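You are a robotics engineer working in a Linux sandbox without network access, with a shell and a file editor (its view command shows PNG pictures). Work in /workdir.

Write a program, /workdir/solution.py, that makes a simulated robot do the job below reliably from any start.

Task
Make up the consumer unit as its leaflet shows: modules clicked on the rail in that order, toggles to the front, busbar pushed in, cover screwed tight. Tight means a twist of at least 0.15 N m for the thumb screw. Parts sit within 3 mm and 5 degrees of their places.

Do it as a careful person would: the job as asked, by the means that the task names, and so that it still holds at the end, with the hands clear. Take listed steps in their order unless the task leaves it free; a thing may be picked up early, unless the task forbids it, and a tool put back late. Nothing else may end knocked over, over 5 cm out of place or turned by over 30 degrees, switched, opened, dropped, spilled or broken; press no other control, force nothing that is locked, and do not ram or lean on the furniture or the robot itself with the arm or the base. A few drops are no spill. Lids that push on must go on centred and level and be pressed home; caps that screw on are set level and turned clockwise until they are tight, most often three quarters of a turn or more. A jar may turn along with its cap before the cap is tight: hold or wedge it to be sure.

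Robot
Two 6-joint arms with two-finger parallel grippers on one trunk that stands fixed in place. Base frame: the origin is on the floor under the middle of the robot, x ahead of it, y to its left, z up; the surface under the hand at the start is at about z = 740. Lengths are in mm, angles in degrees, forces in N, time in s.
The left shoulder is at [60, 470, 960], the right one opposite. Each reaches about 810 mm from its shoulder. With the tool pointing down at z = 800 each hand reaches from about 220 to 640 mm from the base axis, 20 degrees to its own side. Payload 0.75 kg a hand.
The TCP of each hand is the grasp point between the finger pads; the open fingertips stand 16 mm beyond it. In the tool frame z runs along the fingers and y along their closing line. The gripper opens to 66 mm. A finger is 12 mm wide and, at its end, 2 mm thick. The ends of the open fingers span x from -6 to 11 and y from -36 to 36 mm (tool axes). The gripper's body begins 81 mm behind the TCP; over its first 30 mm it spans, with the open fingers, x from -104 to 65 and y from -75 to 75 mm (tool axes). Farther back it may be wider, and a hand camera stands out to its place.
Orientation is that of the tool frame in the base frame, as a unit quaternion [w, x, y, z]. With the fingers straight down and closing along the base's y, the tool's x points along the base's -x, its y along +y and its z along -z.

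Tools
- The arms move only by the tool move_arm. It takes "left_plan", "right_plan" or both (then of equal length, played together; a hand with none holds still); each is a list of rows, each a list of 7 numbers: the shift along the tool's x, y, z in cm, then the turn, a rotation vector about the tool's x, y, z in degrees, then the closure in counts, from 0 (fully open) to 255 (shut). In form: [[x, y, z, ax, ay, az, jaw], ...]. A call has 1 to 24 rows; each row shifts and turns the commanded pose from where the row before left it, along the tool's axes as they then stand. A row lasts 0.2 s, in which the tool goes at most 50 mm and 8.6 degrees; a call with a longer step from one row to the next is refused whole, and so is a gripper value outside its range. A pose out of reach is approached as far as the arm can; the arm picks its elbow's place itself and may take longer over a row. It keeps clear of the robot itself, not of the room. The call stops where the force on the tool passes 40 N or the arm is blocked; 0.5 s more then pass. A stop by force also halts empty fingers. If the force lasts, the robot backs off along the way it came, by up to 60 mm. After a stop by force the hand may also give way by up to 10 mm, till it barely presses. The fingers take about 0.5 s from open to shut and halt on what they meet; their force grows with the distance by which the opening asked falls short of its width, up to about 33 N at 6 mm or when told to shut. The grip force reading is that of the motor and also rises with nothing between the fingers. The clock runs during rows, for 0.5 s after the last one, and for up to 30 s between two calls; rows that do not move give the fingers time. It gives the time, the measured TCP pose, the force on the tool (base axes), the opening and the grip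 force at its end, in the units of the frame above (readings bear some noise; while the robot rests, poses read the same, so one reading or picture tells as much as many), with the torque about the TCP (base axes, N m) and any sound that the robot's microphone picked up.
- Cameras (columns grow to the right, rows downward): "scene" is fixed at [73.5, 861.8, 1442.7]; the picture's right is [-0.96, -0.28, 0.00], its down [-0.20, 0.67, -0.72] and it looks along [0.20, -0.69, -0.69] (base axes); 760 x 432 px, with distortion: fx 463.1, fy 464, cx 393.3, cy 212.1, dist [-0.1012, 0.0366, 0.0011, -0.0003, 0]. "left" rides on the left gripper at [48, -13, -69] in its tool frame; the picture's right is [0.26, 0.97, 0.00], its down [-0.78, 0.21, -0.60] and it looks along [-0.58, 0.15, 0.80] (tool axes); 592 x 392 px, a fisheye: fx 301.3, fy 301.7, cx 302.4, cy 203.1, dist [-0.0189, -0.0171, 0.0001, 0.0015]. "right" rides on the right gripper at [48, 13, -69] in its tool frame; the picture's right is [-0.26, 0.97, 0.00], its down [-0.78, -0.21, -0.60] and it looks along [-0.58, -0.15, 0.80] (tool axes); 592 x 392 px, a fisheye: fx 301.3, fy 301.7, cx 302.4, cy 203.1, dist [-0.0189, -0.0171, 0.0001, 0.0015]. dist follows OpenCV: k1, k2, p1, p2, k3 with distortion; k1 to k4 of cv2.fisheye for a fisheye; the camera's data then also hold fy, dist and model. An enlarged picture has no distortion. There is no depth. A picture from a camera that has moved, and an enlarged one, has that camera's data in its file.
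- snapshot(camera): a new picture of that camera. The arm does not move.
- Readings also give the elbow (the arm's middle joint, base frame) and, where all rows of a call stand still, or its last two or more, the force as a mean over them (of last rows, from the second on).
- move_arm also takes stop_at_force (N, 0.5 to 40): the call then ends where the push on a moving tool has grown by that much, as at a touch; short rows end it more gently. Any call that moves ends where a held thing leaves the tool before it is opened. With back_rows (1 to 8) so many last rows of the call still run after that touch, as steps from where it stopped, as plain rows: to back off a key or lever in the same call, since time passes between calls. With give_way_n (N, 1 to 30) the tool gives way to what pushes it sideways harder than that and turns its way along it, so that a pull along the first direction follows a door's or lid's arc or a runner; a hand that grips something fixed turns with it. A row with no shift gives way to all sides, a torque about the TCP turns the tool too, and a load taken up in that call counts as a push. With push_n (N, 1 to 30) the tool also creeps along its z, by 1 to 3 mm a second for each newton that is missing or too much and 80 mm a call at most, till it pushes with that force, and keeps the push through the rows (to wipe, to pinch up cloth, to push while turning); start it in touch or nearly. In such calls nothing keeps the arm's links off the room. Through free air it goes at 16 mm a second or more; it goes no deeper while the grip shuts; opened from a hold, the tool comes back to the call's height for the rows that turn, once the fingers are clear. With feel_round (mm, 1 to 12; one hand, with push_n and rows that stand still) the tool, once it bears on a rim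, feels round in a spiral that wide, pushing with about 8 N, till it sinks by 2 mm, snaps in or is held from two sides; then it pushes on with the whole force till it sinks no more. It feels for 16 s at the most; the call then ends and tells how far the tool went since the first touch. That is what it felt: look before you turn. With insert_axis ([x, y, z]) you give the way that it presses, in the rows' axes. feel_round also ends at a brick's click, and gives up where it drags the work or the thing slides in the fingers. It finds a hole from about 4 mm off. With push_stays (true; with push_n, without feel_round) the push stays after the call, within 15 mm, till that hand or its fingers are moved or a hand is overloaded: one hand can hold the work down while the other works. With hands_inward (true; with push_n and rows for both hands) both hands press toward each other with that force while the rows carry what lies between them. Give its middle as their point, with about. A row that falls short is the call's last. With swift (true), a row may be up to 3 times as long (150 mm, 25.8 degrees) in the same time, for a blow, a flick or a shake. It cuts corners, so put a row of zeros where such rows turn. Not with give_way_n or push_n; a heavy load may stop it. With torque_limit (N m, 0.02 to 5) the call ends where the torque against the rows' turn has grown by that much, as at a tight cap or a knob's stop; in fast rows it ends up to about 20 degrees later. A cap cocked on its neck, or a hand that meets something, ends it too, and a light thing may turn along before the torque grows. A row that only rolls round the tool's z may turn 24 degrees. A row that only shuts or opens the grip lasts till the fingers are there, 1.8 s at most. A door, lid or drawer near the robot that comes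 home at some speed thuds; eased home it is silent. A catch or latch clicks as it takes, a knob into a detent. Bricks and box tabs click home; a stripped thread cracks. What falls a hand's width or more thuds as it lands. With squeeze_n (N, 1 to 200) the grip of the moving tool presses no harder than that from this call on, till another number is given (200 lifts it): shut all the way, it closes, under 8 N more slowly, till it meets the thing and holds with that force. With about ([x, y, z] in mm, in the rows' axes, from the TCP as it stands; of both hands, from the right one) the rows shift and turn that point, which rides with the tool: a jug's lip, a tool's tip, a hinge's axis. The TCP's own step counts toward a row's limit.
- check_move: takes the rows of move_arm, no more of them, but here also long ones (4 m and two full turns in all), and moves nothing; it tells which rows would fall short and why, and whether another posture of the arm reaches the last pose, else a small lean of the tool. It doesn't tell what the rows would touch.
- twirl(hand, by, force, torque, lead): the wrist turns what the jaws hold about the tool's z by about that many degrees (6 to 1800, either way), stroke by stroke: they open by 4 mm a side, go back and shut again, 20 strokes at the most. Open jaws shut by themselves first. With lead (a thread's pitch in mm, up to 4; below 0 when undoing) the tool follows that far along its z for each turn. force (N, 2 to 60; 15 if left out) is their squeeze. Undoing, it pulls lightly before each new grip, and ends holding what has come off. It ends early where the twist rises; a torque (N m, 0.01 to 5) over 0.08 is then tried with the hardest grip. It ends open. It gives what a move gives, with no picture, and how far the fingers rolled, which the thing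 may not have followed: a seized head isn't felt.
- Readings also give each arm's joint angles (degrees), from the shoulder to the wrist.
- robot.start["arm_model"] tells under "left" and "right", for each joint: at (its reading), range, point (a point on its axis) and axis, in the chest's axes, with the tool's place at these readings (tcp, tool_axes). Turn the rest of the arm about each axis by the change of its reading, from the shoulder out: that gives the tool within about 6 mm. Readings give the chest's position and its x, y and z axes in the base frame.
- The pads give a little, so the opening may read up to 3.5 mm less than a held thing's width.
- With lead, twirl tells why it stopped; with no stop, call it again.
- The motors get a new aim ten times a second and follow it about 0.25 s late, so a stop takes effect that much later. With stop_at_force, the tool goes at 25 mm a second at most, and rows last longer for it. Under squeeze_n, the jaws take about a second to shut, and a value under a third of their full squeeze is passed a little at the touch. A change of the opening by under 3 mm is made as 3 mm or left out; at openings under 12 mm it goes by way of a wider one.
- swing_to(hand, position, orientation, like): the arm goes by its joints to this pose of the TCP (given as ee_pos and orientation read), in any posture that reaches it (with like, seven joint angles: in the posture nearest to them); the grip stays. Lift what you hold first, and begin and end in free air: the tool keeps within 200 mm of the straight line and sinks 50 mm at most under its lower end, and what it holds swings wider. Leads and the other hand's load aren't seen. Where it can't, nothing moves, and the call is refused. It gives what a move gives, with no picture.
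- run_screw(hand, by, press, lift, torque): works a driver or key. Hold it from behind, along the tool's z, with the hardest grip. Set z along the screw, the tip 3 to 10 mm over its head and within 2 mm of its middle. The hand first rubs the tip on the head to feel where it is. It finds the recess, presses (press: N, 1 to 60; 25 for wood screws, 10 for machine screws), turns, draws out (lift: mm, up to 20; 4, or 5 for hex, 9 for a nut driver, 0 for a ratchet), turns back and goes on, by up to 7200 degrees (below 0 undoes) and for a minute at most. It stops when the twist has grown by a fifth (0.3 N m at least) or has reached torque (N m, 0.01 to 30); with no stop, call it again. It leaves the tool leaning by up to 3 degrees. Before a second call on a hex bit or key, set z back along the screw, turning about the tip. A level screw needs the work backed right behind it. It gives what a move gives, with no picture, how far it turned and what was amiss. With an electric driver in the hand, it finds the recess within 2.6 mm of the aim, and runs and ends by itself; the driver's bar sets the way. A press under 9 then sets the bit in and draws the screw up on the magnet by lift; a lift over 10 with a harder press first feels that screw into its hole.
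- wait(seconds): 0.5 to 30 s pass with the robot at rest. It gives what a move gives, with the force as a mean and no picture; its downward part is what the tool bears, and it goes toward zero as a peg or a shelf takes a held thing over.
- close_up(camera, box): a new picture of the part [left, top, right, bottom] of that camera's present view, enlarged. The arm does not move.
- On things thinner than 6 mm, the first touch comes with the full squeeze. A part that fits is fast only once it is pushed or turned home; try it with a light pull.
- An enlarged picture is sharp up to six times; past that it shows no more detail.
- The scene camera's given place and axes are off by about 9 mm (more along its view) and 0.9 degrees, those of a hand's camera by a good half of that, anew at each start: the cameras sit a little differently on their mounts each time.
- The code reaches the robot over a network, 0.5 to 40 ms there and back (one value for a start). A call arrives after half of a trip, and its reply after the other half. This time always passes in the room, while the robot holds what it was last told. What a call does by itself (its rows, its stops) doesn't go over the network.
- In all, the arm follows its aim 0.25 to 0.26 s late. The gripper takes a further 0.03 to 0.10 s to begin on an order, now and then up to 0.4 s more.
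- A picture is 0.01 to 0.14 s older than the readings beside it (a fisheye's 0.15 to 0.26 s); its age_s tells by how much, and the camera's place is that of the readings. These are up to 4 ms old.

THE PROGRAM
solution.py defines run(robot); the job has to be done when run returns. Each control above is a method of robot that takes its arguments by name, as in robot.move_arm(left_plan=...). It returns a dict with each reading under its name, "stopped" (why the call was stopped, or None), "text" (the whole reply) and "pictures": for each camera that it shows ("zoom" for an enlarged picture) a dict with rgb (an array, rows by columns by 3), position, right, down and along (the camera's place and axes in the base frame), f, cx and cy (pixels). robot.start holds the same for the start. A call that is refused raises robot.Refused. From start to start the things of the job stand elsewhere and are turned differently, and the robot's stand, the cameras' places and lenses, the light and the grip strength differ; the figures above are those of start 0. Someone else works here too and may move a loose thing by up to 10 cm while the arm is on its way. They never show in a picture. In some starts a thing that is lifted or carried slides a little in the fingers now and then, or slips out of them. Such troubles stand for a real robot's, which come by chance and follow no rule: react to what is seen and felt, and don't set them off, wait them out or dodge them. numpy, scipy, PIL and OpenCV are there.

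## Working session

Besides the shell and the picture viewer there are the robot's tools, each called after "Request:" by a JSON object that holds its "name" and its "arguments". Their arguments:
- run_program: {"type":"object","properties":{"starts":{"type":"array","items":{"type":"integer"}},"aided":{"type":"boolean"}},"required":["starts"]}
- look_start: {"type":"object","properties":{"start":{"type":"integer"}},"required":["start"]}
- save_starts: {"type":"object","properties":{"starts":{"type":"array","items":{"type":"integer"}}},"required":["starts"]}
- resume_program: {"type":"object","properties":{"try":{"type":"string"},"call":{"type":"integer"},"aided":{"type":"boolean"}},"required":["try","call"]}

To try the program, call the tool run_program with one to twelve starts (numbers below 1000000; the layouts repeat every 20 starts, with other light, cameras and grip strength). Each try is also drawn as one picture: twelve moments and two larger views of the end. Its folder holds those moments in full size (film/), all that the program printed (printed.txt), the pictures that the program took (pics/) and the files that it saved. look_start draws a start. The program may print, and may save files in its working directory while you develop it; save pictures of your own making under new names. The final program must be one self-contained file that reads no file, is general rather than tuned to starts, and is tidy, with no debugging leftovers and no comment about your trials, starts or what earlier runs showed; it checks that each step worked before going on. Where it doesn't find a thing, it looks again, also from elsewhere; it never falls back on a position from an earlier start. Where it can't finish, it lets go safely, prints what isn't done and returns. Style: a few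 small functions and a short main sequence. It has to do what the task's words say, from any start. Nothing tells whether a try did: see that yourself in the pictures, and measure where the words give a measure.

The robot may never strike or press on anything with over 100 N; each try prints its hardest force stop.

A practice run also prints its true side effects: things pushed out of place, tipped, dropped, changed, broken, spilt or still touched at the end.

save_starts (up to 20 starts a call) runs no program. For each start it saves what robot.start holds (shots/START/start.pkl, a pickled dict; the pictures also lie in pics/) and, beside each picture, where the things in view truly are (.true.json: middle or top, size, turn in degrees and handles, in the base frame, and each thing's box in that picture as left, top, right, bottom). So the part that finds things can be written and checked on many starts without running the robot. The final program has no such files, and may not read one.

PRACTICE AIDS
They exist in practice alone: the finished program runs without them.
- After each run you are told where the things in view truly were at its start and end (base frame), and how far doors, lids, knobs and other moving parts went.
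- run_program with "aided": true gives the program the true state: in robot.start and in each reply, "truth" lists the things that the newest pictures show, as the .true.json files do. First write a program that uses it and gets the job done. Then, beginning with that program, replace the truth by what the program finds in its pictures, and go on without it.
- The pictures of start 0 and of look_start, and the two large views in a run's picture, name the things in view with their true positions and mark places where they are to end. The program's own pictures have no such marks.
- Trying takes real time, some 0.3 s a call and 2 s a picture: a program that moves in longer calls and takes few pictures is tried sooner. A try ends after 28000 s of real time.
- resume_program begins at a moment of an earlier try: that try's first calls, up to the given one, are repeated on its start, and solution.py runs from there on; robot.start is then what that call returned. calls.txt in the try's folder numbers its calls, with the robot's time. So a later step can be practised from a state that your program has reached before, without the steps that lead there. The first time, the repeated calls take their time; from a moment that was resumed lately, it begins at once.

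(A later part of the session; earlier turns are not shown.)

```bash
cd /workdir; cat src/exp.py src/dbg.py; for n in 201 204 209; do echo == $n; grep -E "DROP|SEARCH|TAKE|TROUBLE|found|ROOM|put down" runs/046_start$n/dev.log | cut -c1-200; done
```

```text
from dbg import *
from job import *
ORDER=[n for n,x in MODULES]
def new(robot): return Bench(robot,[cover(),*map(module,ORDER),busbar(),screw(),screw()])
def refresh(b):
    for t in b.loose:
        n=busbar() if t.name=='busbar' else cover() if t.name=='cover' else screw() if t.name=='screw' else module(t.name)
        t.__dict__.update({k:v for k,v in n.__dict__.items() if k not in('pose','lost','let_go_at')}); t.__dict__.setdefault('let_go_at',None)
    b.__dict__.setdefault('shunned',[]); b.__dict__.setdefault('rail',-.8); b.__dict__.setdefault('screws',{}); b.__dict__.setdefault('posts',{})
    for a in b.arms: a.__dict__.setdefault('sightings',[0]*5)
    return b
def work(robot,ck=None,last=99,leaf=False,cap=1900):
    """runs the job from the start or from a checkpoint file (named by the steps done)"""
    robot=Proxy(robot); robot.cap=robot.start['t']+cap; first=int(ck.split('_')[-1][:-4]) if ck else 0
    b=refresh(restore(robot,'/workdir/runs/'+ck)) if ck else new(robot)
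    try:
        for i,(what,*step) in list(enumerate(plan_of_work()))[first:last]:
            log('STEP',i,what); attempt(b,*step); checkpoint(robot,str(i+1),b)
            if KEPT: pickle.dump((KEPT,b.unit.pose,robot.start.get('truth')),open(f'log{i}.pkl','wb')); KEPT.clear()
        log('DONE',b.working.reply['t'],'cpu',time.process_time())
    except Trouble as e:
        print('NOT DONE',what,e); log('FAILED',what)
    except Cap:
        print('CAP',what); log('CAP',what); return
    finally:
        if KEPT: pickle.dump((KEPT,b.unit.pose,robot.start.get('truth')),open('log99.pkl','wb'))
    if last==99: clear_away(b)
def fresh(robot,no,done,last=99,cap=900):
    """resumes a try that has no checkpoints: calibrates anew, with so many modules on the rail"""
    robot=Proxy(robot); robot.cap=robot.start['t']+cap; now=robot.start
    robot.start=pickle.load(open(f'/workdir/shots/{no}/start.pkl','rb'))
    b=new(robot)
    for a in b.arms:
        a.call('wait',seconds=0.5); a.lead=np.zeros(6)
    for a in b.arms: a.go(a.raised(a.pose,960))
    for n,x in MODULES[:done]:
        b.fitted([t for t in b.loose if t.name==n][0],shift(x,RAIL_Y,SEAT_Z))
    steps=list(enumerate(plan_of_work()))
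    try:
        for i,(what,*step) in steps[:1]+steps[1+done:last]:
            log('STEP',i,what); attempt(b,*step); checkpoint(robot,str(max(i,done)+1),b)
            if KEPT: pickle.dump((KEPT,b.unit.pose,getattr(robot,'truth',None)),open(f'log{i}.pkl','wb')); KEPT.clear()
        log('DONE',b.working.reply['t'],'cpu',time.process_time())
    except Trouble as e:
        print('NOT DONE',what,e); log('FAILED',what)
    except Cap:
        print('CAP',what); log('CAP',what)
    finally:
        checkpoint(robot,'end',b)
        if KEPT: pickle.dump((KEPT,b.unit.pose,getattr(robot,'truth',None)),open('log99.pkl','wb'))
def clumsy(robot,cap=900):
    """practice only: opens the fingers now and then while a module is carried, and keeps the searches' data"""
    import dbg
    seed=int(abs(robot.start['left_ee_pos'][0]*10+robot.start['right_ee_pos'][1]*1000)); rng=np.random.default_rng(seed); first=[0,1,2,3][rng.integers(4)]
    follow,search,dropped,cases=Arm.follow,Bench.search,[],[0]; S={}
    def follow2(a,joints,force=None):
        b=S.get('b')
        if b and a.load and a.jaw==255 and force is None and len(joints)>=6 and a.load not in dropped and 13-len(b.loose)>=first:
            rise=a.pose_at(joints[-1])[:3,3]-a.pose[:3,3]
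            kind,p=('carry',.5) if norm(rise[:2])>40 else ('lift',.22) if rise[2]>60 else ('lower',.8) if rise[2]<-40 else ('',0)
            if rng.random()<p:
                k=int(len(joints)*rng.uniform(*{'carry':(.35,1),'lift':(.4,1),'lower':(.1,.6)}[kind])); dropped.append(a.load)
                follow(a,joints[:max(k,2)]); log('DROP',kind,a.load.name,a.hand,'at',pv(inv(b.unit.pose)@a.pose@a.grasp),'t',a.reply['t'])
                a.grip(a.span+8); a.grip(0); a.robot.seen.clear(); raise Trouble('let go on purpose')
        follow(a,joints,force)
    def search2(b,groups,everywhere):
        S['b']=b
        if dropped:
            cases[0]+=1; G=[[dict(pose=v.pose,rgb=v.rgb,f=v.f,c=v.centre,blockers=v.blockers) for v in g] for g in groups]
            with open(f'case{cases[0]:02d}.pkl','wb') as f: Pk(f).dump((b,G,everywhere,b.left.robot.seen))
        t=time.process_time(); search(b,groups,everywhere); log('SEARCH',cases[0],[len(g) for g in groups],'missing',[t.name for t in b.missing()],'cpu %.0f'%(time.process_time()-t))
    Arm.follow,Bench.search=follow2,search2
    work(robot,cap=cap)
"""development hooks: logging of moves and overlays of fits"""
import pickle,time,os,sys,json
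import vis,arm
from arm import *
np.set_printoptions(precision=2,suppress=True,linewidth=220)
N=[0]; cv2.setNumThreads(0)
def draw(view,items,others=(),scale=1):
    im=np.ascontiguousarray((255*(view.rgb[:,:,::-1]/255.)**.8).astype(np.uint8))
    for shape,T in items:
        m=edge_marks(view,shape,T,[o for o in list(items)+list(others) if o[1] is not T],3)
        if not len(m[0]): continue
        w=edge_rows(view,T,m,0.9)[:,1]
        for p,ww in zip(view.project(apply(T,m[0])),w): cv2.circle(im,(int(round(p[0]*16)),int(round(p[1]*16))),16,(0,255,0) if ww>.4 else (255,0,255),-1,cv2.LINE_AA,4)
    return im
def show(view,items,tag='',others=()):
    N[0]+=1; os.makedirs('ov',exist_ok=True)
    cv2.imwrite(f'ov/{N[0]:03d}_{tag}.jpg',draw(view,items,others),[1,88]); return N[0]
def truth(robot,name,k=0):
    t=[t for t in robot.start['truth'] if t['name']==name][k]
    return shift(*t['centre'][:2],t['foot_top_z'][0])@turn(z=t['yaw'])
def pv(T): return np.r_[T[:3,3],rotvec(T@turn(z=-yaw_of(T)))[:2],yaw_of(T)]
class Cap(Exception): pass
class Proxy:
    """counts calls, logs replies"""
    def __init__(s,robot,n=0): s.r=robot; s.n=n; s.cap=1e9; s.seen=[]; s.start=robot.start; s.Refused=robot.Refused; s.f=open('calls.log','w'); s.g=open('truth.log','w')
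    def __getattr__(s,name):
        def f(**kw):
            t=time.time(); r=getattr(s.r,name)(**kw); s.n+=1
            if name=='close_up' and r.get('truth'): s.truth=r['truth']; s.seen.append(r['truth']); print(json.dumps([s.n,N[0],r['truth']]),file=s.g,flush=True)
            if name not in('close_up','snapshot','check_move'):
                h=kw.get('hand') or ('left' if 'left_plan' in kw else 'right' if 'right_plan' in kw else 'left')
                extra={k:v for k,v in r.items() if not k.startswith(('left','right','chest','stopped in','stops so')) and k not in('t','text','pictures','truth') and v}
                opts={k:(len(v) if k.endswith('plan') else v) for k,v in kw.items()}
                print(s.n,r['t'],name,opts,r[h+'_ee_pos'],'F',r[h+'_wrist_force'],'M',r[h+'_ft_torque'],'w',r[h+'_grip_width'],r[h+'_grip_force'],extra or '',file=s.f,flush=True)
                if r['t']>s.cap: s.cap=1e9; raise Cap()
            return r
        return f
LOGF=[]
def log(*a):
    if not LOGF: LOGF.append(open('dev.log','w'))
    print(*a,file=LOGF[0],flush=True)
class Pk(pickle.Pickler):
    def persistent_id(s,o): return 'robot' if isinstance(o,Proxy) else None
def checkpoint(robot,name,state):
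    with open(f'ck_{name}.pkl','wb') as f: pickle.dump((robot.n,N[0]),f); Pk(f).dump(state)
    log('CHECKPOINT',name,'call',robot.n)
def restore(robot,path):
    class U(pickle.Unpickler):
        def persistent_load(s,p): return robot
    with open(path,'rb') as f:
        robot.n,N[0]=pickle.load(f); return U(f).load()
def pic(path):
    import json
    j=json.load(open(path+'.json')); j['rgb']=cv2.imread(path+'.png')[:,:,::-1]
    return View(j,camera_pose(j))
def parfit(views,make,par,names,Ts,spread,rounds=3,step=.4):
    """coordinate search on shape parameters; one pose per view"""
    par=dict(par)
    def sc(p):
        sh=make(**p); out=[fit([(v,sh)],T,spread,(5,3)) for v,T in zip(views,Ts)]
        return np.mean([o[1] for o in out]),[o[0] for o in out]
    best,Ts=sc(par)
    for r in range(rounds):
        for n in names:
            for d in (step,-step,3*step,-3*step):
                while True:
                    p=dict(par); p[n]+=d; s,T2=sc(p)
                    if s>best+1e-4: best,par,Ts=s,p,T2
                    else: break
        step/=2
    return par,best,Ts
KEPT=[]
def keep(tag,a,v):
    KEPT.append(dict(tag=tag,hand=a.hand,pose=v.pose,tool=a.pose,width=a.width,rgb=v.rgb,f=v.f,c=v.centre)); return len(KEPT)
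== 201
found unit 0.8 0.96 [359.67 279.92 748.39   0.    -0.   -89.18]
found cover 0.8 0.94 [366.91 564.28 748.39  -0.    -0.   -89.6 ]
found red 0.8 0.85 [468.4   90.18 748.39   0.     0.   -89.53]
found black 0.8 0.82 [ 338.37 -155.13  766.09  -85.96  -33.99  -93.72]
found blue 0.8 0.84 [329.69 -71.63 748.39  -0.     0.   -89.32]
found green 0.8 0.82 [465.01  29.71 748.39   0.     0.   -89.99]
found blank 0.8 0.87 [463.53 -70.92 748.39  -0.     0.   -90.25]
found busbar 0.8 0.95 [514.15 343.2  748.39  -0.    -0.   -88.94]
found screw 0.8 0.93 [506.62 206.08 750.39   0.     0.   154.99]
found screw 0.8 0.92 [ 505.52  153.8   750.39    0.      0.   -108.81]
found yellow 0.72 0.80 [332.36  99.13 748.39   0.    -0.   -89.57]
found blue 0.72 0.79 [463.86 -20.88 748.39  -0.     0.   -89.31]
found yellow 0.72 0.77 [ 464.06 -115.55  748.39   -0.      0.    -90.36]
found green 0.72 0.76 [329.72 -21.63 748.39  -0.     0.   -89.73]
SEARCH 0 [5, 3] missing [] cpu 20
TAKE red left [468.4   90.18 748.39   0.     0.   -89.53] tool z [-0.  0. -1.] (44.8, 62, 0, True) t 80.8
DROP carry red left at [-72.24  15.1  102.47  -0.03  -0.74   0.04] t 121.0
TROUBLE let go on purpose 123.9
found red 0.8 0.87 [373.17 352.95 762.13  -0.28  -0.06 -89.32]
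SEARCH 1 [3] missing [] cpu 21
TAKE red left [373.17 352.95 762.13  -0.28  -0.06 -89.32] tool z [ 0. -0. -1.] (44.8, 62, 0, True) t 135.3
TAKE black right [ 338.37 -155.13  766.09  -85.96  -33.99  -93.72] tool z [ 0.  0. -1.] (43.6, 54, 12, False) t 186.5
 put down [520.   -99.     8.7  -89.91  -4.62 -84.12] 29.488052222082178
TAKE black right [ 290.73 -241.74  757.09  106.42   35.36   36.38] tool z [-0.74 -0.   -0.67] (44.8, 62, 1.5, False) t 221.4
 put down [240.    7.    0.7  -0.    0.  -90. ] 12.133776023382127
DROP carry black right at [ 359.66  -12.04  126.89  -36.44  -11.21 -107.41] t 244.5
TROUBLE let go on purpose 247.2
found black 0.8 0.81 [ 357.88 -174.18  764.02  -68.29   85.37  104.69]
SEARCH 2 [3] missing [] cpu 3
TAKE black right [ 357.88 -174.18  764.02  -68.29   85.37  104.69] tool z [-0.55  0.3  -0.78] (44.8, 62, 2, False) t 259.9
 put down [240.    7.    0.7  -0.    0.   90. ] 18.614803883499526
TAKE black left [398.01  39.28 748.39   0.    -0.     0.47] tool z [ 0. -0. -1.] (44.8, 62, 0, True) t 293.4
TAKE blue left [463.86 -20.88 748.39  -0.     0.   -89.31] tool z [ 0.   -0.37 -0.93] (44.8, 62, 1, False) t 343.8
 put down [-200.   107.     0.7   -0.     0.   -90. ] 10.245043196452649
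TAKE blue left [493.65 480.56 748.39  -0.     0.   179.91] tool z [-0.  0. -1.] (44.8, 62, 0, True) t 378.1
DROP lift blue left at [-197.7   133.49   89.25   -0.49   -0.54  -91.24] t 389.1
TROUBLE let go on purpose 391.6
found blue 0.8 0.90 [492.76 479.13 748.39  -0.    -0.   179.6 ]
SEARCH 3 [3] missing [] cpu 2
TAKE blue left [492.76 479.13 748.39  -0.    -0.   179.6 ] tool z [ 0. -0. -1.] (44.8, 62, 0, True) t 404.1
TAKE yellow right [ 464.06 -115.55  748.39   -0.      0.    -90.36] tool z [-0. -0. -1.] (44.8, 62, 0, True) t 440.6
DROP lift yellow right at [395.23 103.63  90.62  -0.27  -0.29   0.68] t 463.4
TROUBLE let go on purpose 465.8
found yellow 0.72 0.78 [ 464.35 -116.02  748.39   -0.      0.    -89.6 ]
SEARCH 4 [3] missing [] cpu 6
TAKE yellow right [ 464.35 -116.02  748.39   -0.      0.    -89.6 ] tool z [-0. -0. -1.] (44.8, 62, 0.0, False) t 478.1
 put down [ 220.  -123.     0.7   -0.     0.   -90. ] 10.604077708542114
TAKE yellow left [ 264.88   57.73  748.39   -0.      0.   -179.72] tool z [-0. -0. -1.] (44.8, 62, 0, True) t 520.1
TAKE blue right [329.69 -71.63 748.39  -0.     0.   -89.32] tool z [-0. -0. -1.] (44.8, 62, 0, True) t 565.5
 put down [ 220.  -123.     0.7   -0.     0.   -90. ] 10.52879488975214
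DROP carry blue right at [286.58 -61.1  100.35  -0.2   -0.5  -45.18] t 594.5
TROUBLE let go on purpose 597.3
SEARCH 5 [3] missing ['blue'] cpu 37
found unit 0.8 0.91 [359.7  280.35 748.39   0.    -0.   -89.53]
found cover 0.8 0.95 [366.62 564.71 748.39  -0.    -0.   -89.59]
found busbar 0.8 0.96 [514.31 343.45 748.39  -0.    -0.   -89.22]
found screw 0.8 0.93 [506.45 152.59 750.39   0.     0.     0.62]
found screw 0.8 0.91 [ 506.4   206.57  750.39    0.     -0.   -147.91]
found green 0.72 0.79 [462.63  28.87 748.39   0.     0.   -89.53]
found yellow 0.72 0.78 [328.28  98.28 748.39  -0.     0.   -89.72]
found green 0.72 0.77 [329.22 -22.08 748.39  -0.    -0.   -89.77]
SEARCH 6 [5, 3] missing ['blue', 'blank'] cpu 85
SEARCH 7 [10, 6] missing ['blue', 'blank'] cpu 72
SEARCH 8 [14, 8] missing ['blue', 'blank'] cpu 121
TROUBLE no blue part was found 763.7
found unit 0.8 0.91 [359.88 280.44 748.39   0.    -0.   -89.57]
found cover 0.8 0.93 [367.66 564.41 748.39   0.    -0.   -89.56]
found yellow 0.8 0.86 [331.41  99.6  748.39   0.     0.   -89.63]
found green 0.8 0.81 [329.59 -21.7  748.39  -0.    -0.   -89.78]
found busbar 0.8 0.92 [514.93 343.87 748.39  -0.     0.   -89.92]
found screw 0.8 0.92 [ 507.07  153.34  750.39    0.     -0.   -129.33]
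found green 0.72 0.79 [463.1   30.02 748.39   0.     0.   -90.02]
found screw 0.72 0.76 [506.78 207.03 750.39   0.    -0.    32.29]
found blank 0.8 0.82 [ 210.69   24.63  749.69   10.55   -2.86 -101.57]
SEARCH 9 [5, 3] missing ['blue'] cpu 49
SEARCH 10 [10, 6] missing ['blue'] cpu 40
== 204
found unit 0.8 0.93 [297.21 172.6  747.69   0.     0.   -88.63]
found cover 0.8 0.93 [303.5  458.24 747.69   0.     0.   -88.86]
found red 0.8 0.86 [406.61 -15.92 747.69  -0.    -0.   -88.9 ]
found black 0.8 0.84 [273.15 -68.1  747.69   0.    -0.   -88.69]
found blue 0.8 0.88 [ 275.39 -178.78  747.69   -0.     -0.    -88.77]
found green 0.8 0.85 [ 274.46 -128.42  747.69    0.      0.    -88.89]
found green 0.8 0.84 [407.73 -75.84 747.69   0.     0.   -88.58]
found blue 0.8 0.83 [ 409.28 -125.99  747.69   -0.     -0.    -89.05]
found yellow 0.8 0.82 [271.12  -8.33 747.69  -0.     0.   -88.94]
found yellow 0.8 0.82 [ 411.46 -220.37  747.69    0.      0.    -89.24]
found blank 0.8 0.91 [ 410.31 -175.39  747.69    0.      0.    -88.67]
found busbar 0.8 0.94 [442.35 206.81 747.69   0.    -0.   -88.62]
found screw 0.8 0.91 [444.46 101.04 749.69   0.     0.    21.07]
found screw 0.8 0.90 [445.57  47.42 749.69  -0.     0.   -12.14]
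SEARCH 0 [4, 4] missing [] cpu 19
TAKE red right [406.61 -15.92 747.69  -0.    -0.   -88.9 ] tool z [ 0. -0. -1.] (44.8, 62, 0, True) t 81.6
 put down [200.    7.    0.7   0.    0.  -90. ] 12.034640407382579
TAKE red left [ 338.5   -28.64  747.69   -0.      0.   -178.4 ] tool z [-0. -0. -1.] (44.8, 62, 0, True) t 133.7
TAKE black left [273.15 -68.1  747.69   0.    -0.   -88.69] tool z [ 0.  0. -1.] (44.8, 62, 0, True) t 176.6
DROP lift black left at [235.59 -30.91  40.58   0.26   0.69   0.03] t 188.0
TROUBLE let go on purpose 190.4
found black 0.8 0.84 [270.18 -62.17 761.03  48.48   1.09 -88.92]
SEARCH 1 [3] missing [] cpu 24
TAKE black right [270.18 -62.17 761.03  48.48   1.09 -88.92] tool z [-0.01  0.45 -0.89] (44.8, 62, 1, False) t 201.2
 put down [200.    7.    0.7   0.    0.  -90. ] 12.059103875371513
TAKE black left [ 340.88  -25.71  747.69    0.     -0.   -178.19] tool z [ 0.  0. -1.] (44.8, 62, 0, True) t 261.2
TAKE blue right [ 409.28 -125.99  747.69   -0.     -0.    -89.05] tool z [ 0. -0. -1.] (44.8, 62, 0, True) t 309.7
 put down [200.    7.    0.7   0.    0.  -90. ] 10.54818661161474
DROP carry blue right at [231.45  60.89 101.73  -0.15  -0.02 -61.52] t 338.0
TROUBLE let go on purpose 340.6
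SEARCH 2 [3] missing ['blue'] cpu 40
found unit 0.8 0.90 [297.48 172.85 747.69   0.     0.   -88.79]
found cover 0.8 0.92 [301.36 457.55 747.69   0.     0.   -88.78]
found green 0.8 0.87 [ 273.78 -128.51  747.69    0.      0.    -88.86]
found blue 0.8 0.84 [ 275.51 -179.78  747.69    0.     -0.    -88.59]
found green 0.8 0.82 [407.07 -76.07 747.69  -0.     0.   -89.16]
found blank 0.8 0.82 [ 410.75 -177.57  747.69   -0.     -0.    -88.81]
found busbar 0.8 0.95 [441.97 206.1  747.69  -0.    -0.   -88.78]
found screw 0.8 0.90 [445.82  47.74 749.69   0.    -0.   157.42]
found screw 0.8 0.87 [ 444.35   99.87  749.69   -0.      0.   -156.14]
found yellow 0.72 0.79 [ 411.86 -222.96  747.69   -0.     -0.    -88.91]
found yellow 0.72 0.75 [271.13  -8.47 747.69   0.     0.   -88.76]
SEARCH 3 [4, 4] missing ['blue'] cpu 65
SEARCH 4 [8, 9] missing ['blue'] cpu 58
SEARCH 5 [12, 13] missing ['blue'] cpu 91
TAKE blue right [ 275.51 -179.78  747.69    0.     -0.    -88.59] tool z [ 0.  0. -1.] (44.8, 62, 0, True) t 509.6
 put down [ 240.  -113.     0.7    0.     0.   -90. ] 12.095812051018502
DROP carry blue right at [281.64 -60.75 102.78   0.37  -0.35 -58.24] t 560.9
TROUBLE let go on purpose 563.3
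found unit 0.8 0.90 [297.18 172.99 747.69   0.     0.   -88.8 ]
found cover 0.8 0.93 [301.15 458.74 747.69   0.     0.   -88.97]
found green 0.8 0.82 [ 275.32 -128.59  747.69    0.     -0.    -88.9 ]
found yellow 0.8 0.80 [ 412.31 -221.63  747.69   -0.     -0.    -89.3 ]
found blank 0.8 0.85 [ 411.78 -176.45  747.69    0.     -0.    -89.01]
found busbar 0.8 0.97 [442.13 206.07 747.69  -0.    -0.   -88.93]
found screw 0.8 0.90 [443.84 100.63 749.69   0.     0.    36.61]
found screw 0.8 0.86 [445.57  45.73 749.69  -0.    -0.    -7.01]
found green 0.72 0.80 [407.67 -76.27 747.69  -0.     0.   -89.12]
found yellow 0.72 0.77 [272.8   -8.66 747.69  -0.    -0.   -88.68]
SEARCH 6 [4, 4] missing ['blue', 'blue'] cpu 65
SEARCH 7 [7, 8] missing ['blue', 'blue'] cpu 57
SEARCH 8 [11, 13] missing ['blue', 'blue'] cpu 117
TROUBLE no blue part was found 692.9
found blue 0.72 0.78 [ 209.07 -112.98  788.92  -89.56  -10.58 -172.93]
SEARCH 9 [3] missing ['blue'] cpu 39
found unit 0.8 0.91 [297.07 173.38 747.69  -0.     0.   -88.89]
found cover 0.8 0.92 [301.79 458.77 747.69   0.     0.   -88.82]
found green 0.8 0.86 [ 275.13 -128.04  747.69    0.     -0.    -88.92]
found yellow 0.8 0.82 [ 411.69 -221.92  747.69   -0.      0.    -88.94]
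found green 0.8 0.80 [407.3  -76.19 747.69  -0.     0.   -89.58]
found busbar 0.8 0.95 [441.44 206.14 747.69  -0.     0.   -89.31]
found screw 0.8 0.86 [446.    99.77 749.69  -0.    -0.    45.12]
found blank 0.72 0.79 [ 411.12 -177.29  747.69   -0.     -0.    -88.78]
found screw 0.72 0.77 [447.71  46.85 749.69  -0.    -0.    32.47]
found blue 0.72 0.75 [ 212.57 -112.98  788.69  -88.85  -12.21    7.83]
found yellow 0.72 0.74 [272.77  -8.69 747.69   0.    -0.   -89.03]
SEARCH 10 [4, 4] missing ['blue'] cpu 48
SEARCH 11 [7, 8] missing ['blue'] cpu 38
== 209
found unit 0.8 0.96 [399.   268.89 746.85   0.    -0.   -91.63]
found cover 0.8 0.95 [418.95 553.07 746.85   0.     0.   -91.82]
found black 0.8 0.83 [515.92  74.06 746.85   0.     0.   -91.83]
found blue 0.8 0.84 [357.31 -81.16 746.85  -0.     0.   -91.68]
found blue 0.8 0.84 [492.51 -36.63 746.85  -0.     0.   -91.98]
found green 0.8 0.83 [358.82 -31.31 746.85  -0.     0.   -91.54]
found green 0.8 0.83 [494.14  13.18 746.85   0.     0.   -92.13]
found yellow 0.8 0.83 [362.07  89.48 746.85   0.     0.   -91.8 ]
found yellow 0.8 0.80 [ 490.43 -130.23  746.85    0.     -0.    -91.95]
found blank 0.8 0.86 [491.72 -85.24 746.85   0.    -0.   -91.74]
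found busbar 0.8 0.94 [525.9  301.77 746.85   0.    -0.   -82.03]
found screw 0.8 0.95 [541.52 189.16 748.85   0.     0.   143.4 ]
found screw 0.8 0.95 [539.65 137.   748.85   0.     0.   -47.57]
found red 0.72 0.80 [606.49 -59.82 755.94  -2.6  -75.65  -3.28]
SEARCH 0 [5, 3] missing [] cpu 20
TAKE red right [606.49 -59.82 755.94  -2.6  -75.65  -3.28] tool z [ 0.35  0.   -0.94] (44.8, 62, 2, False) t 80.6
 put down [520. -63.  -9.   0.  -0.  90.] 24.233045025637292
TAKE red right [ 347.29 -250.96  737.85    0.      0.     -1.76] tool z [-0.  0. -1.] (44.8, 62, 0.0, False) t 141.2
 put down [ 240.  -123.     0.7   -0.    -0.   -90. ] 12.063119626636926
TAKE red left [297.38  28.83 746.85  -0.     0.   177.86] tool z [-0. -0. -1.] (44.8, 62, 0, True) t 172.7
TAKE black left [515.92  74.06 746.85   0.     0.   -91.83] tool z [-0.01 -0.37 -0.93] (44.8, 62, 1, False) t 218.0
 put down [-180.   107.     0.7   -0.    -0.   -90. ] 10.240946713994607
TAKE black left [542.66 443.39 746.85   0.     0.   177.6 ] tool z [ 0. -0. -1.] (44.8, 62, 0, True) t 245.9
TAKE blue right [492.51 -36.63 746.85  -0.     0.   -91.98] tool z [ 0.01  0.37 -0.93] (44.8, 62, 1, False) t 280.9
 put down [ 200.  -133.     0.7   -0.    -0.   -90. ] 10.570233188232077
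DROP carry blue right at [ 201.78 -104.06  101.59    0.06   -0.46  -90.25] t 310.9
TROUBLE let go on purpose 314.2
SEARCH 1 [3] missing ['blue'] cpu 37
found unit 0.8 0.94 [400.32 268.63 746.85   0.    -0.   -91.82]
found cover 0.8 0.94 [419.32 553.08 746.85  -0.    -0.   -91.84]
found green 0.8 0.87 [358.61 -31.45 746.85   0.    -0.   -92.12]
found green 0.8 0.86 [496.5   14.52 746.85   0.     0.   -92.11]
found blue 0.8 0.83 [358.93 -82.23 746.85  -0.    -0.   -91.81]
found yellow 0.8 0.83 [ 491.58 -131.73  746.85   -0.     -0.    -92.21]
found yellow 0.8 0.82 [363.72  89.28 746.85  -0.    -0.   -91.83]
found blank 0.8 0.90 [490.63 -86.56 746.85   0.     0.   -91.71]
found busbar 0.8 0.97 [526.08 301.83 746.85   0.    -0.   -82.1 ]
found screw 0.8 0.94 [540.77 136.53 748.85   0.     0.   -24.27]
found screw 0.8 0.91 [542.51 189.49 748.85   0.     0.   -72.26]
SEARCH 2 [5, 3] missing ['blue'] cpu 61
SEARCH 3 [10, 6] missing ['blue'] cpu 54
SEARCH 4 [14, 9] missing ['blue'] cpu 98
TAKE blue right [358.93 -82.23 746.85  -0.    -0.   -91.81] tool z [ 0. -0. -1.] (44.8, 62, 0, True) t 481.9
 put down [ 280.  -123.     0.7   -0.    -0.   -90. ] 10.497575001486778
DROP carry blue right at [279.88 -95.47  78.57   0.09   0.2  -90.39] t 535.9
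TROUBLE let go on purpose 539.2
found unit 0.8 0.92 [400.45 268.56 746.85   0.    -0.   -91.8 ]
found cover 0.8 0.92 [418.57 553.4  746.85   0.    -0.   -92.  ]
found green 0.8 0.86 [496.2   14.47 746.85   0.     0.   -91.73]
found green 0.8 0.82 [359.17 -31.77 746.85   0.    -0.   -91.82]
found yellow 0.8 0.81 [364.43  88.86 746.85   0.    -0.   -91.81]
found blank 0.8 0.90 [492.02 -86.3  746.85   0.     0.   -91.75]
found busbar 0.8 0.95 [526.75 301.33 746.85  -0.    -0.   -82.37]
found screw 0.8 0.94 [541.02 136.26 748.85   0.     0.    49.02]
found screw 0.8 0.93 [ 542.59  189.05  748.85    0.      0.   -120.28]
found yellow 0.72 0.78 [ 491.5  -130.94  746.85   -0.     -0.    -92.36]
SEARCH 5 [5, 3] missing ['blue', 'blue'] cpu 67
SEARCH 6 [10, 6] missing ['blue', 'blue'] cpu 58
SEARCH 7 [15, 9] missing ['blue', 'blue'] cpu 124
TROUBLE no blue part was found 670.5
SEARCH 8 [3] missing ['blue', 'blue'] cpu 43
found unit 0.8 0.93 [400.02 268.54 746.85  -0.     0.   -91.87]
found cover 0.8 0.92 [419.29 553.36 746.85  -0.     0.   -91.81]
found green 0.8 0.86 [359.12 -31.24 746.85  -0.     0.   -91.67]
found green 0.8 0.85 [495.35  14.17 746.85   0.     0.   -91.83]
found yellow 0.8 0.84 [363.43  88.7  746.85   0.     0.   -91.65]
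found yellow 0.8 0.84 [ 489.75 -131.22  746.85   -0.      0.    -92.37]
found blank 0.8 0.81 [493.98 -86.12 746.85  -0.    -0.   -92.07]
found busbar 0.8 0.97 [526.04 301.32 746.85   0.    -0.   -82.17]
found screw 0.8 0.93 [542.33 189.28 748.85   0.     0.     0.02]
found screw 0.8 0.93 [ 540.84  136.29  748.85    0.     -0.   -131.24]
found blue 0.72 0.79 [286.17  69.71 751.53   0.02  32.54 179.98]
SEARCH 9 [5, 3] missing ['blue'] cpu 39
SEARCH 10 [10, 6] missing ['blue'] cpu 40
SEARCH 11 [14, 10] missing ['blue'] cpu 71
TAKE blue left [286.17  69.71 751.53   0.02  32.54 179.98] tool z [-0.54  0.   -0.84] (44.8, 62, 0, True) t 873.6
```

```bash
cd /workdir; cat src/parts.py; cat tmp/rep.py tmp/v.py | head -80; ls tmp | head -100
```

```text
from vis import *


# ---------------------------------------------------------------- the kit's parts
# Each has its origin under its middle, x along the rail to the right, y to the back, z up.

RAIL_Y, RAIL_TOP, WALL_TOP, RIB_TOP, POST_TOP = 15.0, 20.0, 21.8, 30.0, 60.0
POST_X, POST_Y = 85.0, -72.0
FOOT, SHOULDER, NOSE_TOP, NOSE = 5.5, 43.6, 63.3, 22.4
PITCH, SEAT_Z, TABLE, BOARD_HEIGHT, STAND_X = 18.0, 14.0, 740.0, 9.0, 179.0
COVER_TOP, HANDLE_X, HANDLE_Y, HANDLE_TOP = 41.3, 117.2, 3.0, 57.4


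def unit_shape():
    s = Shape()
    s.rect(-125, 125, -95, 95, WALL_TOP, 0.7, 5)
    s.rect(-121.3, 121.3, -91.3, 91.3, WALL_TOP, -0.7, 5)
    s.solid(-125, 125, -95, 95, 0, 4)
    s.solid(-105, 105, RAIL_Y - 17.3, RAIL_Y + 17.3, RAIL_TOP - 2, RAIL_TOP)
    for a in -1, 1:
        s.solid(a * 125, a * 121.3, -95, 95, 0, WALL_TOP)
        s.solid(-125, 125, a * 95, a * 91.3, 0, WALL_TOP)
        s.solid(a * POST_X - 5, a * POST_X + 5, POST_Y - 5, POST_Y + 5, 0, POST_TOP)
        s.ring(a * POST_X, POST_Y, POST_TOP, 6.9, 0.7)
        s.ring(a * POST_X, POST_Y, POST_TOP, 2.6, -1)
        s.block(a * 100.1, a * 103.9, RAIL_Y - 22.3, RAIL_Y + 22.3, RAIL_TOP, 32.9)
        s.path([(-100, RAIL_Y + a * 17.3, RAIL_TOP), (100, RAIL_Y + a * 17.3, RAIL_TOP)], 0, 4)
        s.solid(a * 15, a * 95, 71, 81, 0, 20)
    for x in range(-90, 91, 20):
        s.rect(x - 6, x + 6, RAIL_Y - 2.5, RAIL_Y + 2.5, RAIL_TOP, -1, 2)
    for x in -35, 50:
        s.block(x - 3.5, x + 3.5, -75.8, -27.4, 4, RIB_TOP, 0.5, 4)
    return s


@lru_cache
def module_shape(poles, plain=False):
    s, w = Shape(), poles * PITCH / 2 - 0.3
    s.block(-w, w, -41, 41, FOOT, SHOULDER)
    s.block(-w, w, -NOSE, NOSE, SHOULDER, NOSE_TOP)
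    for a in -1, 1:
        s.solid(-w, w, a * 18.2, a * 41, 0, FOOT)
        s.path([(-w, a * 41, 0), (w, a * 41, 0)])
        for x in -w, w:
            s.path([(x, a * 41, FOOT), (x, a * 41, 0), (x, a * 18.2, 0), (x, a * 18.2, FOOT), (x, 0, FOOT)])
    if not plain:
        for x, y in product(PITCH * (np.arange(poles) - (poles - 1) / 2), (-32.2, 32.2)):
            s.ring(x, y, SHOULDER + 0.1, 4.1, -1)
        s.rect(1 - w, w - 1, -20.4, 8.4, NOSE_TOP, -1, 2)
        s.block(2.4 - w, w - 2.4, -15.2, -7.6, NOSE_TOP, 72, 0, 2)
    return s


def busbar_shape():
    s = Shape()
    s.solid(-65, 65, -6.9, 6.9, 0, 13.6)
    s.rect(-64.6, 64.6, -6.6, 6.6, 14, 0, 2)
    s.rect(-65, 65, -6.9, 6.9, 0.3, 0, 4)
    for x, y in product((-64.9, 64.9), (-6.8, 6.8)):
        s.path([(x, y, 0), (x, y, 14)])
    for x in PITCH * np.arange(-3, 4):
        s.path([(x + 2, 7, 7.3), (x + 2, 16.7, 7.3), (x - 2, 16.7, 7.3), (x - 2, 7, 7.3)], 0, 1.2)
    return s


def cover_shape():
    s = Shape()
    s.rect(-125, 125, -95, 95, COVER_TOP, 0.5, 5)
    s.rect(-125, 125, -95, 95, 0, 0, 8)
    s.rect(-100.7, 100.7, -9.2, 39.1, COVER_TOP, 0, 5)
    s.rect(-54.7, 54.7, -66.7, -53.3, COVER_TOP, -1, 3)
    s.solid(-125, 125, -95, -9.2, 0, COVER_TOP)
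    s.solid(-125, 125, 39.1, 95, 0, COVER_TOP)
    for a in -1, 1:
        s.solid(a * 100.7, a * 125, -95, 95, 0, COVER_TOP)
        s.ring(a * POST_X, POST_Y, COVER_TOP, 4.6, -1)
        s.block(a * (HANDLE_X - 5), a * (HANDLE_X + 5), HANDLE_Y - 21, HANDLE_Y + 21, COVER_TOP, HANDLE_TOP, -0.5)
    return s


@lru_cache
def screw_shape():
    s = Shape()
    for r, z0, z1 in (2, 0, 12), (6.5, 12, 16), (11.45, 16, 27):
        s.cylinder(r, z0, z1)
    for r, z in (6.5, 12), (11.35, 16), (11.35, 26.9), (10.4, 28):
        s.ring(0, 0, z, r, 0, int(3 * r))
    return s


def finger_shape(width):
    """Both fingers in the tool's frame."""
    s = Shape()
    for a in -1, 1:
        def at(x, y, z):
            return x, a * (width / 2 + y), z
        s.path([at(16.2, 4.7, -30), at(7.35, 0, 16.4)], 0, 2.3)
        s.path([at(7.35, 0, 16.4), at(-2.35, -0.15, 16.1)], 0, 0.9)
        s.path([at(-2.35, -0.15, 16.1), at(-18.85, 4.33, -30)], 0, 2.3)
        s.path([at(7.35, 1.5, 16.4), at(16.5, 21.9, -30)], 0, 2.3)
        s.path([at(1.1, 1.7, -1.5), at(6.6, 4.7, -30)], 0, 2.8)
    return s


def finger_blocker(width):
    s = Shape()
    for a in -1, 1:
        for up in range(6, 79, 6):
            s.solid(-3 - 0.36 * up, 8 + 0.2 * up, a * width / 2, a * (width / 2 + 2 + 0.45 * up), 16.5 - up, 22.5 - up)
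    return s


@lru_cache
def hand_points(width):
    """Points on the fingers, and in their rail, the camera, its bracket and the wrist, in the tool's frame."""
    up = np.array([0, 5, 12, 25, 40, 60])
    fingers = [np.c_[x, a * (width / 2 + y), 16.4 - up]
               for a in (-1, 1) for x in (-2.5 - 0.36 * up, 7.5 + 0.2 * up) for y in (0 * up, 2 + 0.45 * up)]
    body = [product((-25, 0, 25), np.linspace(-78, 78, 7), (-81, -103)), product((44, 67), (-27, 0, 27), (-68, -100)),
            product((-52, -78, -104), (-26, 0, 26), [-104]), product([-118], (-26, 0, 26), (-120, -145)),
            product((-38, 0, 38), (-36, 36), range(-110, -241, -26))]
    return np.vstack([*fingers, *map(list, body)])


def board_shape():
    """The kit's board, with its top at z = 0, its two racks and its block for the screws."""
    s = Shape()
    s.rect(-420, 420, -150, 150, 0, 0, 8)
    s.solid(-420, 420, -150, 150, -BOARD_HEIGHT, 0)
    s.solid(163, 412, 40, 110, 0, 14)
    s.solid(163, 367, -95, -25, 0, 14)
    s.block(60, 143, 100, 130, 0, 14)
    return s


def stand_shape():
    """The slab that bears the arms, in the base frame."""
    s = Shape()
    s.solid(-100, STAND_X, -650, 650, 785, 835)
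    return s


Grasp = namedtuple('Grasp', 'pose span opening cost final')


def grasps(tip, along, lean, span, opening, cost=0.0, final=False):
    """The two grasps, one for each side of the camera, that have the fingertips at tip and the
    fingers' flats along a bearing, with the hand leaning that way."""
    return [Grasp(shift(*tip) @ turn(z=along) @ turn(y=lean) @ down((0, 0, 0), yaw) @ shift(-2.5, 0, -16.4),
                  span, opening, cost, final) for yaw in (180, 0)]


class Thing:
    """A part with the ways to grip it, its last known pose, and the poses in which it is found: its
    rests on the board and, besides these, its stands. Its twins are the motions that change nothing,
    its echoes those that change little."""

    def __init__(self, name, shape, grasps=(), rests=(np.eye(4),), stands=(), twins=(np.eye(4),), echoes=()):
        self.name, self.shape, self.grasps, self.pose, self.lost = name, shape, grasps, None, True
        self.rests, self.stands, self.twins, self.echoes = rests, stands, np.array(twins), echoes
        self.corners = box_corners(shape.P.min(0), shape.P.max(0))
        self.middle = self.corners.mean(0)
        self.size = norm(self.corners[-1] - self.middle)
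        self.uses = defaultdict(int)            # by hand and grasp
        self.let_go_at = None                   # its pose when it last left a hand

    def attitudes(self, tumbled):
        """Poses in which it is sought: at rest or, after a fall, leaning or lying on something else."""
        small = self.size < 62
        if not tumbled:
            return [*self.rests, *self.stands] if small else self.rests[:1]
        slopes, lifts = (range(0, 106, 15), (-4, 9, 22)) if small else ((0, 12), (0, 12, 24, 36))
        turns = [turn(slope * np.cos(a), slope * np.sin(a)) @ rest for rest in self.rests[:2 - small] for slope in slopes
                 for a in np.linspace(0, 2 * np.pi, int(24 * np.sin(np.radians(slope))) or 1, endpoint=False)]
        return [shift(z=lift - apply(T, self.shape.P)[:, 2].min()) @ T for T in turns for lift in lifts]


def module(name):
    """It is gripped by its nose, by its sides or, where it lies awkwardly, by the shoulder and the foot at one end."""
    poles = 2 if name in ('red', 'black') else 1
    w, ways = poles * PITCH / 2 - 0.3, []
    ways += grasps((3.5, 0, 49), 0, 0, 2 * NOSE, 62, 0, True)[:1] + grasps((0, 0, 48), 0, 0, 2 * NOSE, 62)[1:]
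    for lean, z, cost in (22, 49, 1), (42, 50.5, 1.5), (55, 51, 2), (68, 52, 2), (90, 57.5, 5), (112, 59.5, 8):
        for side in -1, 1:
            x = side * (max(w - 12, -2) if lean > 80 else -2)
            ways += grasps((x, 0, z), 0, side * lean, 2 * NOSE, 62, cost)
    ways += [g._replace(opening=52, cost=g.cost + 6, final=False) for g in ways]
    for lean in 0, -22, 22, -45, 45:
        ways += grasps((0, 0, 40), 90, lean, 2 * w, 2 * w + 15, 3 + abs(lean) / 20)
    for side, end, (lean, y, depth) in product((-1, 1), (-1, 1), ((0, 34, 12), (22, 32, 11), (42, 29, 10))):
        corner = shift(side * (w - depth), end * y, SHOULDER / 2) @ turn(y=side * 90)
        ways += [g._replace(pose=corner @ g.pose) for g in grasps((0, 0, 0), 90, end * lean, SHOULDER, 54, 12)]
    rests = [np.eye(4), shift(z=w) @ turn(y=90), shift(z=w) @ turn(y=-90)]
    return Thing(name, module_shape(poles, name == 'blank'), ways, rests)


def rolled(x=0.0, y=0.0):
    """A turn of the busbar about the middle of its body."""
    return shift(z=7) @ turn(x, y) @ shift(z=-7)


def busbar():
    """It is gripped by its body from above as it lies or, to roll it over, across three of its teeth."""
    ways = [g for lean, x, opening in product((0, -20, 20, -38, 38), (-9, 9), (42, 19))
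            for g in grasps((x, 0, 6.5), 0, lean, 13.5, opening, abs(lean) / 5 + 3 * (opening < 40), abs(lean) < 30)]
    ways += [g._replace(pose=rolled(a) @ g.pose, final=False) for a in (-90, 180) for g in ways if g.pose[0, 3] > 0]
    ways += [g._replace(pose=rolled(y=a) @ g.pose) for a in (0, 180) for lean, y, z in ((38, 11.8, 5.8), (52, 11, 6.7))
             for g in grasps((0, y, z), 90, lean, 40, 48, 4)]
    return Thing('busbar', busbar_shape(), ways, [rolled(a) for a in (0, 90, 180)], echoes=[shift(-PITCH), shift(PITCH)])


def cover():
    ways = [g for side in (-1, 1) for z, opening, cost in ((2.5, 30, 0), (5, 17, 3))
            for g in grasps((side * HANDLE_X, HANDLE_Y, COVER_TOP + z), side * 90, 0, 11.5, opening, cost, True)]
    return Thing('cover', cover_shape(), ways)


def screw():
    ways = [g for lean, x, z in [(0, 0, 18), (15, -1, 18), (30, -1.5, 18.5), (45, -2, 19.5), (60, -3, 20.5), (90, -4, 22),
                                 (120, -3, 23.5), (135, -2, 24.5), (150, -1.5, 25), (180, 0, 25)]
            for g in grasps((x, 0, z), 0, lean, 22.6, 36, min(lean, 90) / 15, lean < 65)]
    ways = [g._replace(final=g.final and g.pose[2, 0] > -0.3) for g in ways]        # else the camera would not see the post
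    ways += [g._replace(pose=turn(z=90) @ shift(z=22) @ turn(x=90) @ g.pose) for g in grasps((0, 0, 7), 0, 0, 13.5, 26, 9)]
    rests = [shift(z=11.5) @ turn(y=-90), shift(z=28) @ turn(y=180)]
    return Thing('screw', screw_shape(), ways, rests, [shift(z=2)], [turn(z=a) for a in range(0, 360, 15)])
from lean import *
import copy
def rebuilt(b,run,k):
    p=f'/workdir/runs/{run}/pics/{k:03d}_zoom'; j=json.load(open(p+'.json')); j['rgb']=cv2.imread(p+'.png')[:,:,::-1]
    C=camera_pose(j); hand=j.get('camera') or j.get('of')
    best=None
    for a in b.arms:
        T=C@inv(a.read_mount); q=a.chain.postures(T)
        if hand in('left','right') and a.hand!=hand or np.isnan(q).any(): continue
        q=a.chain.solve(T,q); c=norm(T[:2,3]-a.chain.points[0,:2])
        if best is None or c<best[0]: best=c,a,q
    _,a,q=best; P=a.pose_at(q); v=View(j,P@a.mount,[(finger_blocker(66),P)]); v.hand=a.hand; return v
def ids(run,a,z):
    return [int(f.split('/')[-1][:3]) for f in sorted(glob.glob(f'/workdir/runs/{run}/pics/*_zoom.json')) if a<=int(f.split('/')[-1].split('_')[0])<=z]
if __name__=='__main__':
    print({k:v for k,v in json.load(open('/workdir/runs/043_start119/pics/310_zoom.json')).items()})
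    import dbg; dbg.log=print
    b=refresh(restore(R(),'/workdir/runs/045_start119/ck_7.pkl'))
    y=[t for t in b.loose if t.name=='yellow'][0]; bl=[t for t in b.loose if t.name=='blank'][0]
    y.pose=shift(395,-63,748)@turn(z=-89.5); bl.pose=shift(395,-18,748)@turn(z=-89.5)
    for t in b.unit,*b.loose: t.lost=True
    V=[]
    for i,(a,z) in enumerate([(310,325),(328,343),(346,363)]):
        V+=[rebuilt(b,'043_start119',k) for k in ids('043_start119',a,z)]
        print('round',i,[v.hand[0] for v in V])
        b.search([[v for v in V if v.hand==h] for h in('left','right')],i==2)
        print('missing',[t.name for t in b.missing()])
        if not b.missing(): break
import sys; sys.path.insert(0,'/workdir/src')
from dbg import *
import glob
def load(s,run=None):
    f=sorted(glob.glob(f'/workdir/runs/{run or "0[2-3]?"}_start{s}/log0.pkl'))[-1]
    LOG,U,tr=pickle.load(open(f,'rb'))
    V=[]
    for l in LOG:
        v=View(dict(rgb=l['rgb'],f=l['f'],cx=l['c'][0],cy=l['c'][1]),l['pose'],[(finger_blocker(l['width']),l['tool'])]); v.tag=l['tag']; v.hand=l['hand']; V.append(v)
    return V,U,tr
def sheet(ims,cols,size,out='/workdir/tmp/a.png'):
    T=[]
    for im in ims:
        k=size/max(im.shape[:2]); im=cv2.resize(im,None,fx=k,fy=k,interpolation=cv2.INTER_AREA); t=np.zeros((size,size,3),np.uint8); t[:im.shape[0],:im.shape[1]]=im[:size,:size]; T.append(t)
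    while len(T)%cols: T.append(T[0]*0)
    cv2.imwrite(out,np.vstack([np.hstack(T[i:i+cols]) for i in range(0,len(T),cols)]))
T116.npy
a
a.png
an1.py
an2.py
an3.py
b
b.png
b116_in.pkl
b3.py
b4.py
b5.py
b_043_start116.pkl
b_043_start119.pkl
bars.pkl
bb.py
bb2.py
built.py
c1.py
c2.py
cal_20.pkl
cal_36.pkl
clk.py
cov.py
d.py
d1.py
d10.py
d11.py
d12.py
d2.py
d3.py
d4.py
d5.py
d6.py
d7.py
d8.py
d9.py
dev.log
ends.py
fing.py
fing2.py
fing3.py
h1.py
h2.py
h3.py
holes.pkl
k1.py
k2.py
k3.py
k4.py
k5.py
k6.py
kin.pkl
kin.py
kin0.pkl
kin2.pkl
kin8.pkl
l.txt
lean.py
lean2.py
m.jpg
m.png
m0.png
m1.png
m1.py
mod.py
mount.pkl
o1.txt
o116.txt
o2.txt
off.py
p.py
p1.py
p2.py
p3.py
pl.py
rep.py
s1.py
s116.py
scr.py
seq.py
shw.py
smoke.py
st.py
sub.py
t.py
t4.py
t5.py
t6.py
tr.py
tw.py
unit.py
unitpar.pkl
v.jpg
v.py
vis_new.py
w1.py
x1.py
x2.py
x3.py
```

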